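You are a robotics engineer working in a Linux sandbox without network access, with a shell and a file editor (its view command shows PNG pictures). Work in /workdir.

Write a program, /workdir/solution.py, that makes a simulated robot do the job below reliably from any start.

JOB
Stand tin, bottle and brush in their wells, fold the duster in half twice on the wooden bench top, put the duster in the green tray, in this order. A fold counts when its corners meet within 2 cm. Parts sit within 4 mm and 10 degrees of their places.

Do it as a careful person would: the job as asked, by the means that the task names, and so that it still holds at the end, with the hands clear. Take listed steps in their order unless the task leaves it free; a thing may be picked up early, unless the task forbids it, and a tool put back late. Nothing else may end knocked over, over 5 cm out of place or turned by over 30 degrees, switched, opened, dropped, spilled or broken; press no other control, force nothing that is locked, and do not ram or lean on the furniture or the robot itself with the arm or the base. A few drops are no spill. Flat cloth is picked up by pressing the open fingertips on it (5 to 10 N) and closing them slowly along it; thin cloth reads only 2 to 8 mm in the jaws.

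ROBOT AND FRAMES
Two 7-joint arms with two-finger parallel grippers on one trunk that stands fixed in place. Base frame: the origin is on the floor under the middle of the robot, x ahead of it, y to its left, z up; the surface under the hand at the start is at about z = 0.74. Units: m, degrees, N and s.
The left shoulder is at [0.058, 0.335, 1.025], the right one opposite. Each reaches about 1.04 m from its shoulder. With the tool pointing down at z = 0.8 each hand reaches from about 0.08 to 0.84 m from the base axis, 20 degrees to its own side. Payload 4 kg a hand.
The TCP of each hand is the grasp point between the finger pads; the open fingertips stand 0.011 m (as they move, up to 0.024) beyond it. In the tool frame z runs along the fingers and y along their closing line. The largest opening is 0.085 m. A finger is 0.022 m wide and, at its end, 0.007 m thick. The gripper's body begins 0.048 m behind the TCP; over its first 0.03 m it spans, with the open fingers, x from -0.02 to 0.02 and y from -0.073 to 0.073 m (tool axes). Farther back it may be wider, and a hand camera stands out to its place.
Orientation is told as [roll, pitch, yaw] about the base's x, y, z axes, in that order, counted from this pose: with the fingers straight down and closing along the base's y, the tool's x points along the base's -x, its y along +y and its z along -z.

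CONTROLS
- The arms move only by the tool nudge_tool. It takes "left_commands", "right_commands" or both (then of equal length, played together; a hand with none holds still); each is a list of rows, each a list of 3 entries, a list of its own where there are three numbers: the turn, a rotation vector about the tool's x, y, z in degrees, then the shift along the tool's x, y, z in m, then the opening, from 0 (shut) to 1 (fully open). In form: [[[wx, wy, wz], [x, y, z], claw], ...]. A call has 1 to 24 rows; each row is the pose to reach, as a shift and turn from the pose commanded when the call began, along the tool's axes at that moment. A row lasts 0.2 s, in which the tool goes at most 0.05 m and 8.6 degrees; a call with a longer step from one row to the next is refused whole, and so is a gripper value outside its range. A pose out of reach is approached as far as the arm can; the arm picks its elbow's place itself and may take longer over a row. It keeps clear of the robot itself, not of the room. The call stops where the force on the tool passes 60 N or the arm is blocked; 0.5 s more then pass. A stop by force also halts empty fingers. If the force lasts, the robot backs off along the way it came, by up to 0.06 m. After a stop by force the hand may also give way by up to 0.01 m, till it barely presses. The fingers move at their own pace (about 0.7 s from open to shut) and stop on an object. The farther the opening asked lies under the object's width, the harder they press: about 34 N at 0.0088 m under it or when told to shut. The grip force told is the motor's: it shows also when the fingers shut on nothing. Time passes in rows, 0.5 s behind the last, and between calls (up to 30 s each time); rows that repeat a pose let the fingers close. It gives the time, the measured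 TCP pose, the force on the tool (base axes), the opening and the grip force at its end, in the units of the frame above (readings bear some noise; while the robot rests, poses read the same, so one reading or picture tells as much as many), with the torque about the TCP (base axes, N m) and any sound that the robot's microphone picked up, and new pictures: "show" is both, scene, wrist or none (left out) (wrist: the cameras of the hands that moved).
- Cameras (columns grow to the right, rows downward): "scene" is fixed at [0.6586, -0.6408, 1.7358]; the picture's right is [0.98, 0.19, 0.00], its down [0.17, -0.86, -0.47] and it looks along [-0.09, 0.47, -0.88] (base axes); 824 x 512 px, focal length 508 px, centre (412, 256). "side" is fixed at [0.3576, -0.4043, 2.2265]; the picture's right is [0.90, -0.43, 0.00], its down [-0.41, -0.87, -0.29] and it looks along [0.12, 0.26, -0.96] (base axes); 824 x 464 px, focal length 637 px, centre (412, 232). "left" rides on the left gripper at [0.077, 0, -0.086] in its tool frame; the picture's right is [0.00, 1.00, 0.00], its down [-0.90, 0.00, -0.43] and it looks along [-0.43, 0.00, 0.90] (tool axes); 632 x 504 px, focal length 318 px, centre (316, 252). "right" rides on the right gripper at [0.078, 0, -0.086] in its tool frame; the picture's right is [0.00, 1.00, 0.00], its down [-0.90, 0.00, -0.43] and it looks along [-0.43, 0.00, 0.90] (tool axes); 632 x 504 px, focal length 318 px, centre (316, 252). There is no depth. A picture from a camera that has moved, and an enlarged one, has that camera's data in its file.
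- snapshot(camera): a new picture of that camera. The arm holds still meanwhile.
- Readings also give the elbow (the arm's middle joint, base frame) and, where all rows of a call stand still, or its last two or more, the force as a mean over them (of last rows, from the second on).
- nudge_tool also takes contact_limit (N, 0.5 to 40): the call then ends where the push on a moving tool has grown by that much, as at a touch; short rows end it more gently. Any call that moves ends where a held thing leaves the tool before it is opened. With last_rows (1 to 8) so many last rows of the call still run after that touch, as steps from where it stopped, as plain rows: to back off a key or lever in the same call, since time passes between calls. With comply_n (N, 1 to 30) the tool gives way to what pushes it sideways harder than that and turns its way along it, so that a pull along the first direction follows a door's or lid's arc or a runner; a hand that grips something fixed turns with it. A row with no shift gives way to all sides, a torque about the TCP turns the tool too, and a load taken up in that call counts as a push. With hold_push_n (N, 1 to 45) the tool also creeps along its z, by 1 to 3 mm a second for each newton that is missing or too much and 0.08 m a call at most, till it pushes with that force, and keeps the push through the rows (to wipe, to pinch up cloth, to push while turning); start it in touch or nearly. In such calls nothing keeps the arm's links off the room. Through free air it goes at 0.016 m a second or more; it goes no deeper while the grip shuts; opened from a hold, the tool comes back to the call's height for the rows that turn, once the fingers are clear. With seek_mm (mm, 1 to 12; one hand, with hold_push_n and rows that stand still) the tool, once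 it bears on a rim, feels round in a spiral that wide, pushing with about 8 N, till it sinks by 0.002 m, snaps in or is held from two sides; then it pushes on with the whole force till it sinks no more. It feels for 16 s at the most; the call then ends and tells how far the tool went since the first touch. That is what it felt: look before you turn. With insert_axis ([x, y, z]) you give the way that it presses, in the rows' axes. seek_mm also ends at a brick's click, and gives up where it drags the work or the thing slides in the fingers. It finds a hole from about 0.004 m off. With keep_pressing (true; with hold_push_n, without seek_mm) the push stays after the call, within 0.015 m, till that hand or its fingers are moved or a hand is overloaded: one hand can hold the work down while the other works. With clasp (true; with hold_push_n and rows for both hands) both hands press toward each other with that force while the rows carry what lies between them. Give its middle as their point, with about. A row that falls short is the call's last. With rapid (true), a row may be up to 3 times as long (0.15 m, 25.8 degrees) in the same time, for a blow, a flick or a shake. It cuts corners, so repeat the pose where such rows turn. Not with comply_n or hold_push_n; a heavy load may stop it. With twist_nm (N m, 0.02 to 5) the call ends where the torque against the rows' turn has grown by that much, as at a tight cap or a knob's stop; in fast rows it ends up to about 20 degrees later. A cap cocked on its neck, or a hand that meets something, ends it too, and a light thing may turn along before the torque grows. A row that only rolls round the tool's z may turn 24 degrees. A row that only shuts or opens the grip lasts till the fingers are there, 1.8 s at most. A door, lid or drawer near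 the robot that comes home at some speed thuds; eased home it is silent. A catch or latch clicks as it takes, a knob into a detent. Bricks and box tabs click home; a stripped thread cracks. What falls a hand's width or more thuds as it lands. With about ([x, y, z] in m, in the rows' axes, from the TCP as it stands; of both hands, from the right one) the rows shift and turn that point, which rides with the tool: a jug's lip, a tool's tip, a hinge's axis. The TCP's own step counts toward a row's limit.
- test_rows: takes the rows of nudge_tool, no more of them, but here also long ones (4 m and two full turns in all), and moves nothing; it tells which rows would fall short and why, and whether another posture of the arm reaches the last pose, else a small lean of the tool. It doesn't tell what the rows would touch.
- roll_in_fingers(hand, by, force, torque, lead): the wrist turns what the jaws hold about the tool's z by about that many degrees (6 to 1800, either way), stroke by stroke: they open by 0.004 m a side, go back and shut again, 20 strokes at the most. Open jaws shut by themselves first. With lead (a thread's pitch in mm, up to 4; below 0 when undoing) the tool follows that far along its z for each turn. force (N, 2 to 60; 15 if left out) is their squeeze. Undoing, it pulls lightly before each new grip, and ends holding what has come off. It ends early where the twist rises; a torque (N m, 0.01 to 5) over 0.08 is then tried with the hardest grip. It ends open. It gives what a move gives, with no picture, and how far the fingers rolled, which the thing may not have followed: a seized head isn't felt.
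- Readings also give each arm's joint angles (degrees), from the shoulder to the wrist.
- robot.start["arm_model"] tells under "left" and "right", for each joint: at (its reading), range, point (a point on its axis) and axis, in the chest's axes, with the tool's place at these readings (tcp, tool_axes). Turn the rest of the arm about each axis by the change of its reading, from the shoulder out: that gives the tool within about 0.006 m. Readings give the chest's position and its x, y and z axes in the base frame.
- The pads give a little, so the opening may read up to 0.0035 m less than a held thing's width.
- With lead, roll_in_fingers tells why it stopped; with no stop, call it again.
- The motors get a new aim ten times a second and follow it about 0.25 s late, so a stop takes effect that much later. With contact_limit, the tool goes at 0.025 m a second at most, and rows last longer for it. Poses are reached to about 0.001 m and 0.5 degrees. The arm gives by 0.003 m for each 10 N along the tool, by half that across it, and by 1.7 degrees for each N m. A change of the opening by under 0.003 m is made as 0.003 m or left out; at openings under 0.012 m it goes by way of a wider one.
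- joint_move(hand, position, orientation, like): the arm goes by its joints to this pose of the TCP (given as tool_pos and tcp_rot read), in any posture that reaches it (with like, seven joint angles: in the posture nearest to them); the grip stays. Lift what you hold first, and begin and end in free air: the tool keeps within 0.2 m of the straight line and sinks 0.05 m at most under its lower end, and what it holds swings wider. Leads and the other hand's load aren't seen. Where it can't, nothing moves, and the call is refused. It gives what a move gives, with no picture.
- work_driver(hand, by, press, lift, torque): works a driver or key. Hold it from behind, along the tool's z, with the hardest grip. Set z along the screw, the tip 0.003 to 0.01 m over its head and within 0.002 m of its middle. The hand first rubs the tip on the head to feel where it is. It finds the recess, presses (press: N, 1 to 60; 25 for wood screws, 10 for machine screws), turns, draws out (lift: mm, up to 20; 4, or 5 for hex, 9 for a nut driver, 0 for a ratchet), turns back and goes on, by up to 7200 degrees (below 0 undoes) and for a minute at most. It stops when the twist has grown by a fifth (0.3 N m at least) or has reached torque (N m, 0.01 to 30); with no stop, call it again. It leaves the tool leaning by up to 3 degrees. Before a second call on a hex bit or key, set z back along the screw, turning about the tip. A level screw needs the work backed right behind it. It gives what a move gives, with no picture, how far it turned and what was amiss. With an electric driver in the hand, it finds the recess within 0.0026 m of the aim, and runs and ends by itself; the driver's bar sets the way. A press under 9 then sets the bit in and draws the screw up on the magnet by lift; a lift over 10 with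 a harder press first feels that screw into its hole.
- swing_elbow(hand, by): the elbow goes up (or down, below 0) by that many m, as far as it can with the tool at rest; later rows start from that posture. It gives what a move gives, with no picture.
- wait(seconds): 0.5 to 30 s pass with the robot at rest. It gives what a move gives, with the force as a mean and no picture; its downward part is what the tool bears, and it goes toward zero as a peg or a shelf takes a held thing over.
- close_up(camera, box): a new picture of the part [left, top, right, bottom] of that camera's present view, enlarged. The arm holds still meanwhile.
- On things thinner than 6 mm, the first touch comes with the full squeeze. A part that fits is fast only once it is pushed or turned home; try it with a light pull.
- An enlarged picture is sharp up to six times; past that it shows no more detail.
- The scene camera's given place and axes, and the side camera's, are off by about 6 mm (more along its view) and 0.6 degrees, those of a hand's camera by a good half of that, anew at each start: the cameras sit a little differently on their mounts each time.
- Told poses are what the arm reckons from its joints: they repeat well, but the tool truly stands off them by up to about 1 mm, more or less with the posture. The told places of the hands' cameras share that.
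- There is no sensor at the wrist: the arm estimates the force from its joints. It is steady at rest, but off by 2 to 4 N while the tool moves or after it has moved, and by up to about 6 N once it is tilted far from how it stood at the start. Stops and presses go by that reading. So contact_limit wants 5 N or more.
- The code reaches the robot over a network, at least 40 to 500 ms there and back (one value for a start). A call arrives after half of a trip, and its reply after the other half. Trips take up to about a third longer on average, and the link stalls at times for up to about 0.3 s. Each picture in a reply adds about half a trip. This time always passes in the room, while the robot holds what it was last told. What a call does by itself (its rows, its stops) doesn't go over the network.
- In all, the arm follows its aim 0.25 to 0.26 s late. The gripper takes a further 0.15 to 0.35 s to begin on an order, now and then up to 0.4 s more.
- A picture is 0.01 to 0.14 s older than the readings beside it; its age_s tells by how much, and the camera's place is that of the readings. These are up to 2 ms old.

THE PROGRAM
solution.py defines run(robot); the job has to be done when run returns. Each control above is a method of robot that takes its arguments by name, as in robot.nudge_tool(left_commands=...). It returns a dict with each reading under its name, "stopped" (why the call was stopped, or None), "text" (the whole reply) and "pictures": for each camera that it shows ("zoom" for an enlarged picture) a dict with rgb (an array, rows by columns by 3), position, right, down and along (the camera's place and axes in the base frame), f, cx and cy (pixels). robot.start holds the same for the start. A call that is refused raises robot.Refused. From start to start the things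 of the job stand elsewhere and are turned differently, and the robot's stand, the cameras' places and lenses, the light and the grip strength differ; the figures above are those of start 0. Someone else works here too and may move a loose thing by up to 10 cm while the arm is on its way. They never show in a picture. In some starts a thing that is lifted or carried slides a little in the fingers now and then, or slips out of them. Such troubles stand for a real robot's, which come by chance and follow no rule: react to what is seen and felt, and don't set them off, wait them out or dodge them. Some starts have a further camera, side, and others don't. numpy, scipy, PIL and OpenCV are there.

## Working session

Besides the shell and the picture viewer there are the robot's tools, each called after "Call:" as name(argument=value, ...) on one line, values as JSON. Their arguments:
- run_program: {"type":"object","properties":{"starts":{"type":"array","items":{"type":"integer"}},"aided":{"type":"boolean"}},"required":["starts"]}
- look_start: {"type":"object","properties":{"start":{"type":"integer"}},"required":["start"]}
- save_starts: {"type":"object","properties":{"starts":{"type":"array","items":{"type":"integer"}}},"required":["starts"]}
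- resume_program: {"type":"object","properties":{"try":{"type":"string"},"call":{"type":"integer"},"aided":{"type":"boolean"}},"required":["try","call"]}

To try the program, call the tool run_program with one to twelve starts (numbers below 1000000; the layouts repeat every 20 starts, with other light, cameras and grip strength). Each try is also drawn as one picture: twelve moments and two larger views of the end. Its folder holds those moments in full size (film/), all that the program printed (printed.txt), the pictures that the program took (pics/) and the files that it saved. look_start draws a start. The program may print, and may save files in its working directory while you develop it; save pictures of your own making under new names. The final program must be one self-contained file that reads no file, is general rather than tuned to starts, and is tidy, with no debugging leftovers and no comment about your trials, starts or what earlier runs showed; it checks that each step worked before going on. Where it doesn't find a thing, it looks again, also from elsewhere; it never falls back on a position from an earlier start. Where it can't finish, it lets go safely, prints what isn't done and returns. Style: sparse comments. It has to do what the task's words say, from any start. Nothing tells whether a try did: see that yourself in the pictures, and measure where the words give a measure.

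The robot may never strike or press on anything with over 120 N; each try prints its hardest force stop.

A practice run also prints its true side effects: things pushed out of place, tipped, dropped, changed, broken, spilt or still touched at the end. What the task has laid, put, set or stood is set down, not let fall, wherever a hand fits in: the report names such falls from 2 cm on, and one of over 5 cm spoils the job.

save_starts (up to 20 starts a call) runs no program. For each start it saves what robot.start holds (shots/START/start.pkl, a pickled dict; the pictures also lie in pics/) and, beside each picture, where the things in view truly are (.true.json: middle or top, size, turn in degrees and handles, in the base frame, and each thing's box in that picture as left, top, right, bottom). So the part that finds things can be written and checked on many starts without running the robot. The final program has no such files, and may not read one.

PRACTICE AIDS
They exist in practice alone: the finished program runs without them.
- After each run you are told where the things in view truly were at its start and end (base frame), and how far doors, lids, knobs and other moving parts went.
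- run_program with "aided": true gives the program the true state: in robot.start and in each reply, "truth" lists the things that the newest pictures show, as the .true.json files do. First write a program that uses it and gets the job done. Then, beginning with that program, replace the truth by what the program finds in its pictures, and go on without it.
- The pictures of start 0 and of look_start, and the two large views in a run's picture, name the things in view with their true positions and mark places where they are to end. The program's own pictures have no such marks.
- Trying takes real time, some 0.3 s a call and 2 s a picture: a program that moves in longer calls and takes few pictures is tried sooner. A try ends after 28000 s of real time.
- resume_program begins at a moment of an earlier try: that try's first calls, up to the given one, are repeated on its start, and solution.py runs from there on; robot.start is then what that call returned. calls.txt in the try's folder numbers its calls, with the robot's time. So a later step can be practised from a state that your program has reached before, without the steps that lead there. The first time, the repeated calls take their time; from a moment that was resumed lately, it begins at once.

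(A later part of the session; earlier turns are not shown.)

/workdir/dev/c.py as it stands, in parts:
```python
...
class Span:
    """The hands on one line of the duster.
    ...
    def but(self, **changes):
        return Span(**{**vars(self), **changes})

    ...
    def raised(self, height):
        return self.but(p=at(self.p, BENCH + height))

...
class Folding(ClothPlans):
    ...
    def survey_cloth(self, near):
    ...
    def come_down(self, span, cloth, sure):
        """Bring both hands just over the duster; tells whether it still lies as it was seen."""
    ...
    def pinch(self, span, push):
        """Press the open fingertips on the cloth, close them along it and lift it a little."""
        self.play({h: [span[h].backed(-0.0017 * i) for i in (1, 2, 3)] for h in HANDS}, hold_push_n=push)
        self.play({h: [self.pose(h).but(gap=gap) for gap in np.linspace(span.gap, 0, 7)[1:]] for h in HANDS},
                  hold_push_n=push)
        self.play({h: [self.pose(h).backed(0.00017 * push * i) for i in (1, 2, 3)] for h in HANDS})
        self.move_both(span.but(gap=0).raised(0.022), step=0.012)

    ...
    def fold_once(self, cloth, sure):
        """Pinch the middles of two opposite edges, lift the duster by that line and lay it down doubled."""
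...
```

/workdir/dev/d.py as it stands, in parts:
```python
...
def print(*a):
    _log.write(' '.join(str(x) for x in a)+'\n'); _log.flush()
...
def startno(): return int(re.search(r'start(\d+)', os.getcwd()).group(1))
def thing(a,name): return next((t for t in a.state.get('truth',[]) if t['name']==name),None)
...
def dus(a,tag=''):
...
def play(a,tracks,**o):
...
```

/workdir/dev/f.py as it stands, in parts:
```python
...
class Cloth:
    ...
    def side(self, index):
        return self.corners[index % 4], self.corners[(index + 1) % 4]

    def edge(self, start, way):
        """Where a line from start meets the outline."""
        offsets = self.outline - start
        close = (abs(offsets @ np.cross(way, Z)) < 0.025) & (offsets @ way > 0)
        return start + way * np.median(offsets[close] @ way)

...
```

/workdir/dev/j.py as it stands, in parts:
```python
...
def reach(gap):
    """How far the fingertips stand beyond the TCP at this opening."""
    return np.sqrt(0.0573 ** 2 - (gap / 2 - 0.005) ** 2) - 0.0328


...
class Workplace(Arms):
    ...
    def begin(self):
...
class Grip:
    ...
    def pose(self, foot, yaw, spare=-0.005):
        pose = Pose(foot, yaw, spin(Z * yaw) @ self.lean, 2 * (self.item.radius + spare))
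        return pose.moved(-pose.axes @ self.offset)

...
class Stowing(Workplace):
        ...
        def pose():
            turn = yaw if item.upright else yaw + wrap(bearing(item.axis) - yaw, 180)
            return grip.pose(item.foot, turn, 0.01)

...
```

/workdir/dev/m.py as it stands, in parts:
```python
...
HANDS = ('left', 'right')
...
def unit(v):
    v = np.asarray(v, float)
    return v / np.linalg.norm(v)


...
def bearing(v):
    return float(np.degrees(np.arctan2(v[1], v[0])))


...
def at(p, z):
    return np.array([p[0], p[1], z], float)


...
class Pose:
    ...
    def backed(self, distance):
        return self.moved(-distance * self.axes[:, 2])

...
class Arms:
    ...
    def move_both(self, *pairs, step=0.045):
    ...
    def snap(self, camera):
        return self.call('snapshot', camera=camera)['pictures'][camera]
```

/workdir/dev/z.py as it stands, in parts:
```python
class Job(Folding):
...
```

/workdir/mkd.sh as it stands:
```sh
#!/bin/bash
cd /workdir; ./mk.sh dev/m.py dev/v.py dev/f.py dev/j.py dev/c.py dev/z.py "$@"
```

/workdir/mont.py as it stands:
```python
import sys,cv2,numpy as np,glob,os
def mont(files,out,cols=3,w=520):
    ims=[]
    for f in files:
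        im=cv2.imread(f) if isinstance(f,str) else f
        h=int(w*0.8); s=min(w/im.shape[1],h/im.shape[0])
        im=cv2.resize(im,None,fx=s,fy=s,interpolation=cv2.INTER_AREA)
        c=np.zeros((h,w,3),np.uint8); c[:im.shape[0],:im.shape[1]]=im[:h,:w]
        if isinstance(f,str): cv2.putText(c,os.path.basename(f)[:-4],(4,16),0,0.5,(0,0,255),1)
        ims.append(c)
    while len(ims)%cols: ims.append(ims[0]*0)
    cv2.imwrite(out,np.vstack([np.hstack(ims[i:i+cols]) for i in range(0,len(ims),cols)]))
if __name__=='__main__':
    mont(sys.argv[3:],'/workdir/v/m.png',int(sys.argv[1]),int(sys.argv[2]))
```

```bash
cd /workdir; ls runs/040_start119/pics | grep png; python3 mont.py 2 760 runs/040_start119/pics/0{2,3}*_right.png runs/040_start19/pics/0{2,3}*_right.png
```

```text
000_left.png
000_right.png
000_scene.png
000_side.png
003_left.png
004_right.png
007_left.png
027_right.png
033_scene.png
040_right.png
085_scene.png[ WARN:0@0.029] global loadsave.cpp:275 findDecoder imread_('runs/040_start119/pics/03*_right.png'): can't open/read file: check file path/integrity
Traceback (most recent call last):
  File "/workdir/mont.py", line 14, in <module>
    mont(sys.argv[3:],'/workdir/v/m.png',int(sys.argv[1]),int(sys.argv[2]))
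    ~~~~^^^^^^^^^^^^^^^^^^^^^^^^^^^^^^^^^^^^^^^^^^^^^^^^^^^^^^^^^^^^^^^^^^^
  File "/workdir/mont.py", line 6, in mont
    h=int(w*0.8); s=min(w/im.shape[1],h/im.shape[0])
                          ^^^^^^^^
AttributeError: 'NoneType' object has no attribute 'shape'
```

View /workdir/v/m.png

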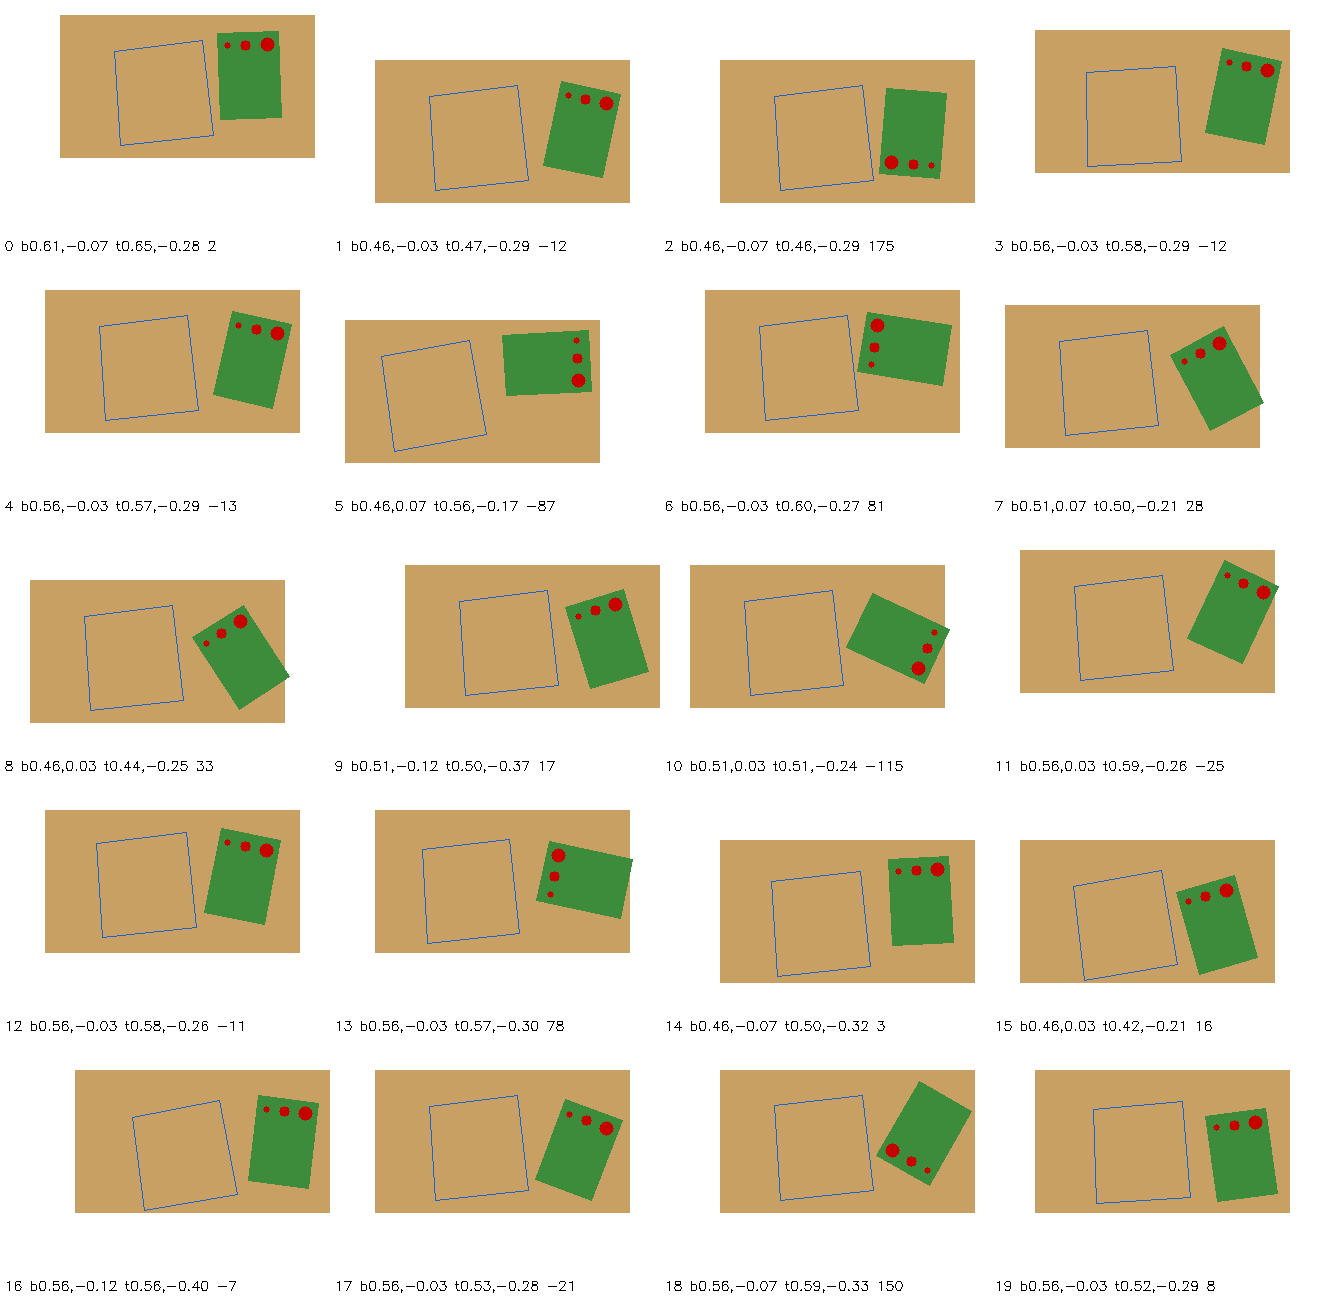

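```bash
cd /workdir; python3 mont.py 2 700 runs/040_start119/pics/040_right.png $(ls runs/040_start19/pics/*_right.png | tail -1) runs/040_start119/pics/027_right.png $(ls runs/040_start52/pics/*_right.png | tail -1) && echo ok
```

```text
ok
```

View /workdir/v/m.png

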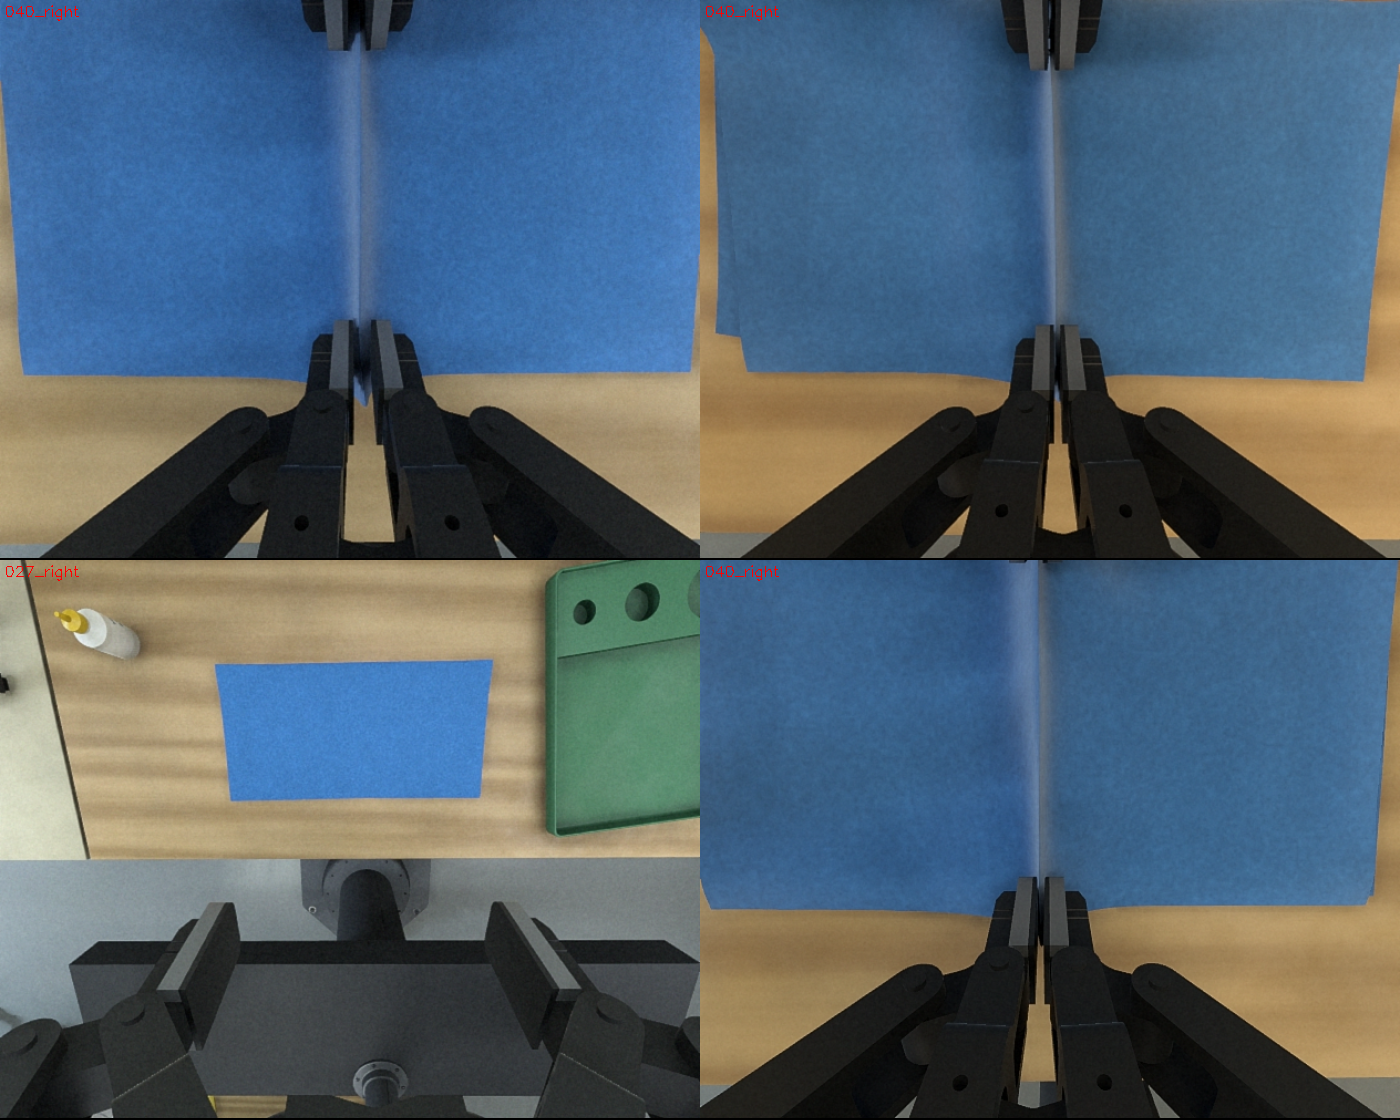

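```bash
cd /workdir; cat > t24.py <<'E'
import cv2,numpy as np,glob
from mont import mont
ims=[]
for f in ['runs/039_start206/pics/137_left.png',sorted(glob.glob('runs/040_start99/pics/*_right.png'))[-1],'runs/039_start206/pics/064_left.png','runs/039_start206/pics/115_left.png']:
    im=cv2.imread(f); hsv=cv2.cvtColor(im,cv2.COLOR_BGR2HSV); m=(hsv[...,0]>92)&(hsv[...,0]<125)&(hsv[...,1]>70)&(hsv[...,2]>50)
    m=cv2.morphologyEx(np.uint8(m),cv2.MORPH_OPEN,np.ones((5,5)))>0
    ys,xs=np.nonzero(m); g=cv2.GaussianBlur(im[...,1].astype(np.float32),(0,0),1.0)
    lo,hi=np.percentile(g[m],[1,99]); g=np.clip((g-lo)/(hi-lo),0,1)*200+50; g[~m]=0
    c=np.uint8(g)[max(ys.min()-5,0):ys.max()+5,max(xs.min()-5,0):xs.max()+5]
    ims.append(cv2.cvtColor(cv2.resize(c,None,fx=4,fy=4,interpolation=cv2.INTER_CUBIC),cv2.COLOR_GRAY2BGR))
mont(ims,'v/m.png',2,650)
E
python3 t24.py && echo ok
```

```text
ok
```

View /workdir/v/m.png

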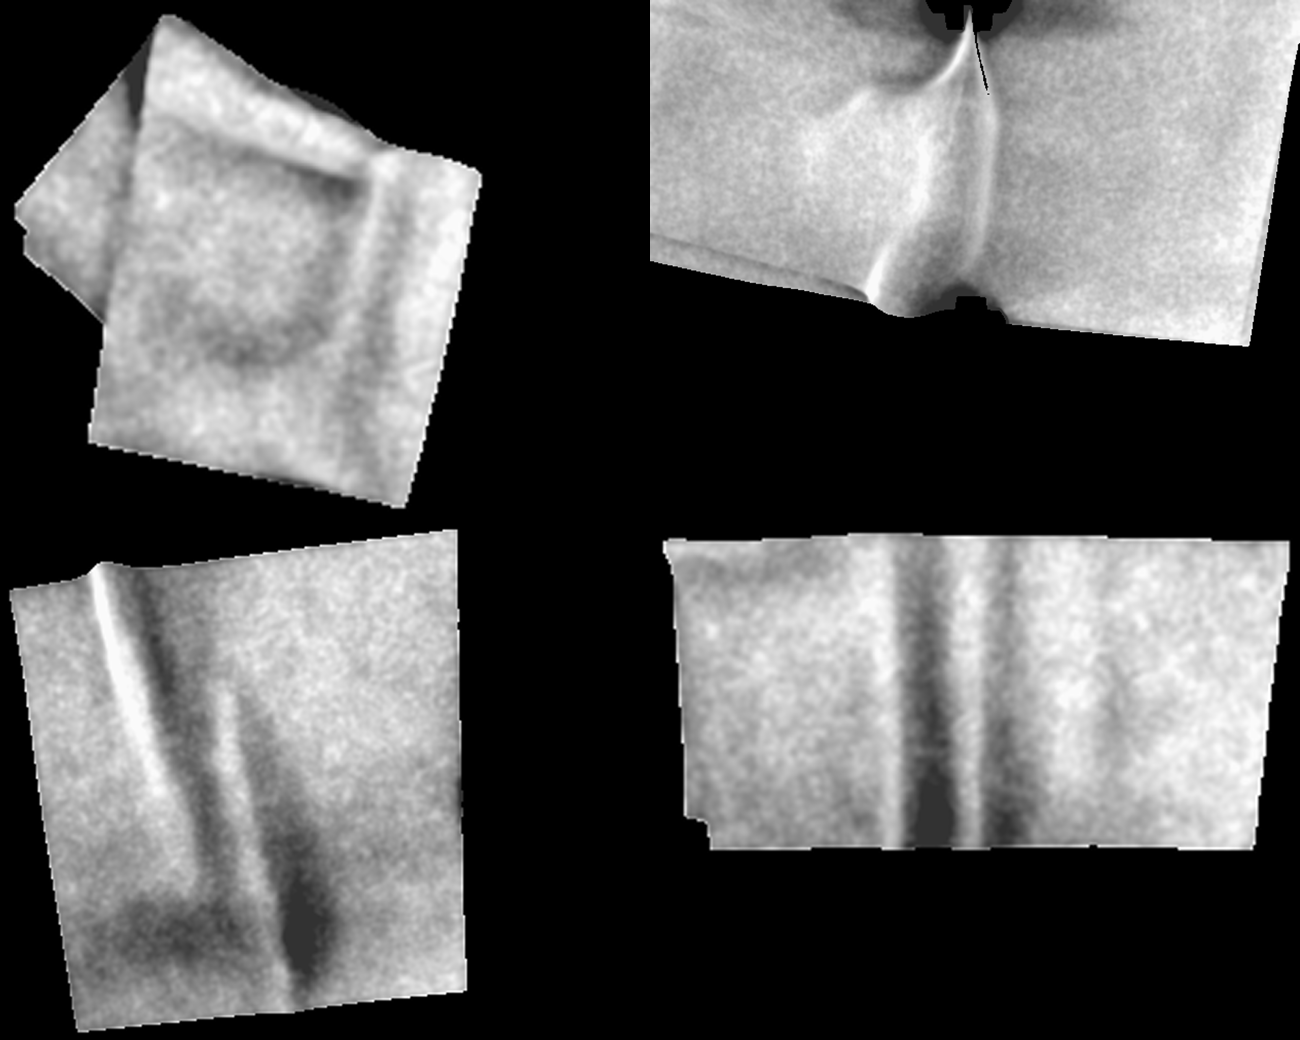

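```bash
cd /workdir; cat > dev/e14.py <<'E'

def smooth(a,span,push=6):
    a.move_both(span.but(gap=0).raised(0.014),step=0.012)
    g0=span.gap-0.004
    a.move_both(span.but(gap=g0).raised(0.012))
    s=span.but(gap=g0).raised(0.012)
    a.play({h:[s[h].backed(-0.0017*i) for i in (1,2,3)] for h in HANDS},hold_push_n=push)
    a.play({h:[a.pose(h).but(gap=g) for g in np.linspace(g0+0.01,0.084,4)] for h in HANDS},hold_push_n=push)
    a.move_both(span.but(gap=0.084).raised(0.03))
def run(robot):
  try:
    a=Job(robot); k=startno()//20%6; odd=startno()%2
    gap,push,offs=V=[(40,18,[-2,-4,0,2]),(46,18,[0,4,-4,8]),(52,18,[0,4,-4,8]),(34,18,[0,-3,3,-6]),(40,25,[0,3,-3,6]),(60,18,[0,4,-4,8])][k]
    if odd: offs=[offs[i] for i in (0,2,1,3)]
    print('V',V)
    a.begin()
    spot=a.fold_once(a.survey_cloth(a.cloth.centre),True)
    cloth=a.survey_cloth(spot)
    middle = (np.mean(cloth.side(2), 0) + np.mean(cloth.side(0), 0)) / 2
    across = np.cross(unit(cloth.corners[3] - cloth.corners[2]), Z)
    loose, spine = cloth.edge(middle, -across) + across * 0.021, cloth.edge(middle, across) - across * 0.023
    span0 = Span((loose + spine) / 2, bearing(across), np.linalg.norm(spine - loose) / 2, (180, -180), (10,20), gap=gap/1000).raised(0.014)
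    a.come_down(span0,cloth,True); a.snap('scene')
    C=lambda: np.array(thing(a,'duster')['own_corners'])
    cm=lambda: at(np.mean(C()[2:],0),0)
    c0=cm(); d=lambda p: np.round(1000*np.array([(p-loose)@across,(p-loose)@span0.ahead]),1)
    print('AIM mid bottom',d(c0),'top',d(C()[:2].mean(0)),'turn',round(span0.turn,1),round(bearing(C()[3]-C()[2])-90,1),'hand',d(a.pose('right').backed(-reach(span0.gap)).p))
    for i in range(4):
        u=unit(at(C()[3]-C()[2],0)); acr=np.cross(u,Z)
        span=span0.but(turn=bearing(acr),p=cm()+acr*(0.016+span0.half)+u*offs[i]/1000).raised(0.014)
        a.move_both(span.raised(0.03),span)
        print('off',offs[i])
        a.pinch(span,push)
        if i<3: smooth(a,span); dus(a,'smooth')
  except Exception: print(traceback.format_exc())
E
./mkd.sh dev/d.py dev/e14.py
cat > pl.sh <<'E'
#!/bin/bash
cd /workdir; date; n=$(ls runs | tail -1 | cut -d_ -f1)
for s in "$@"; do f=runs/${n}_start$s/log.txt; echo "== $s $(head -1 $f) $(grep AIM $f)"; grep -e 'folds 1' -e 'pinch.*0-3' -e smooth -e Error -e '^off' $f | sed -e 's/^[0-9]*s //' -e 's/seen.*folds 1/seen/' -e 's/smooth w[0-9./]*/  sm/' -e 's/0-3//' -e 's/1-2//' -e 's/len //' | paste - - - | cut -c1-150; done
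E
chmod +x pl.sh
```

```text
(no output)
```

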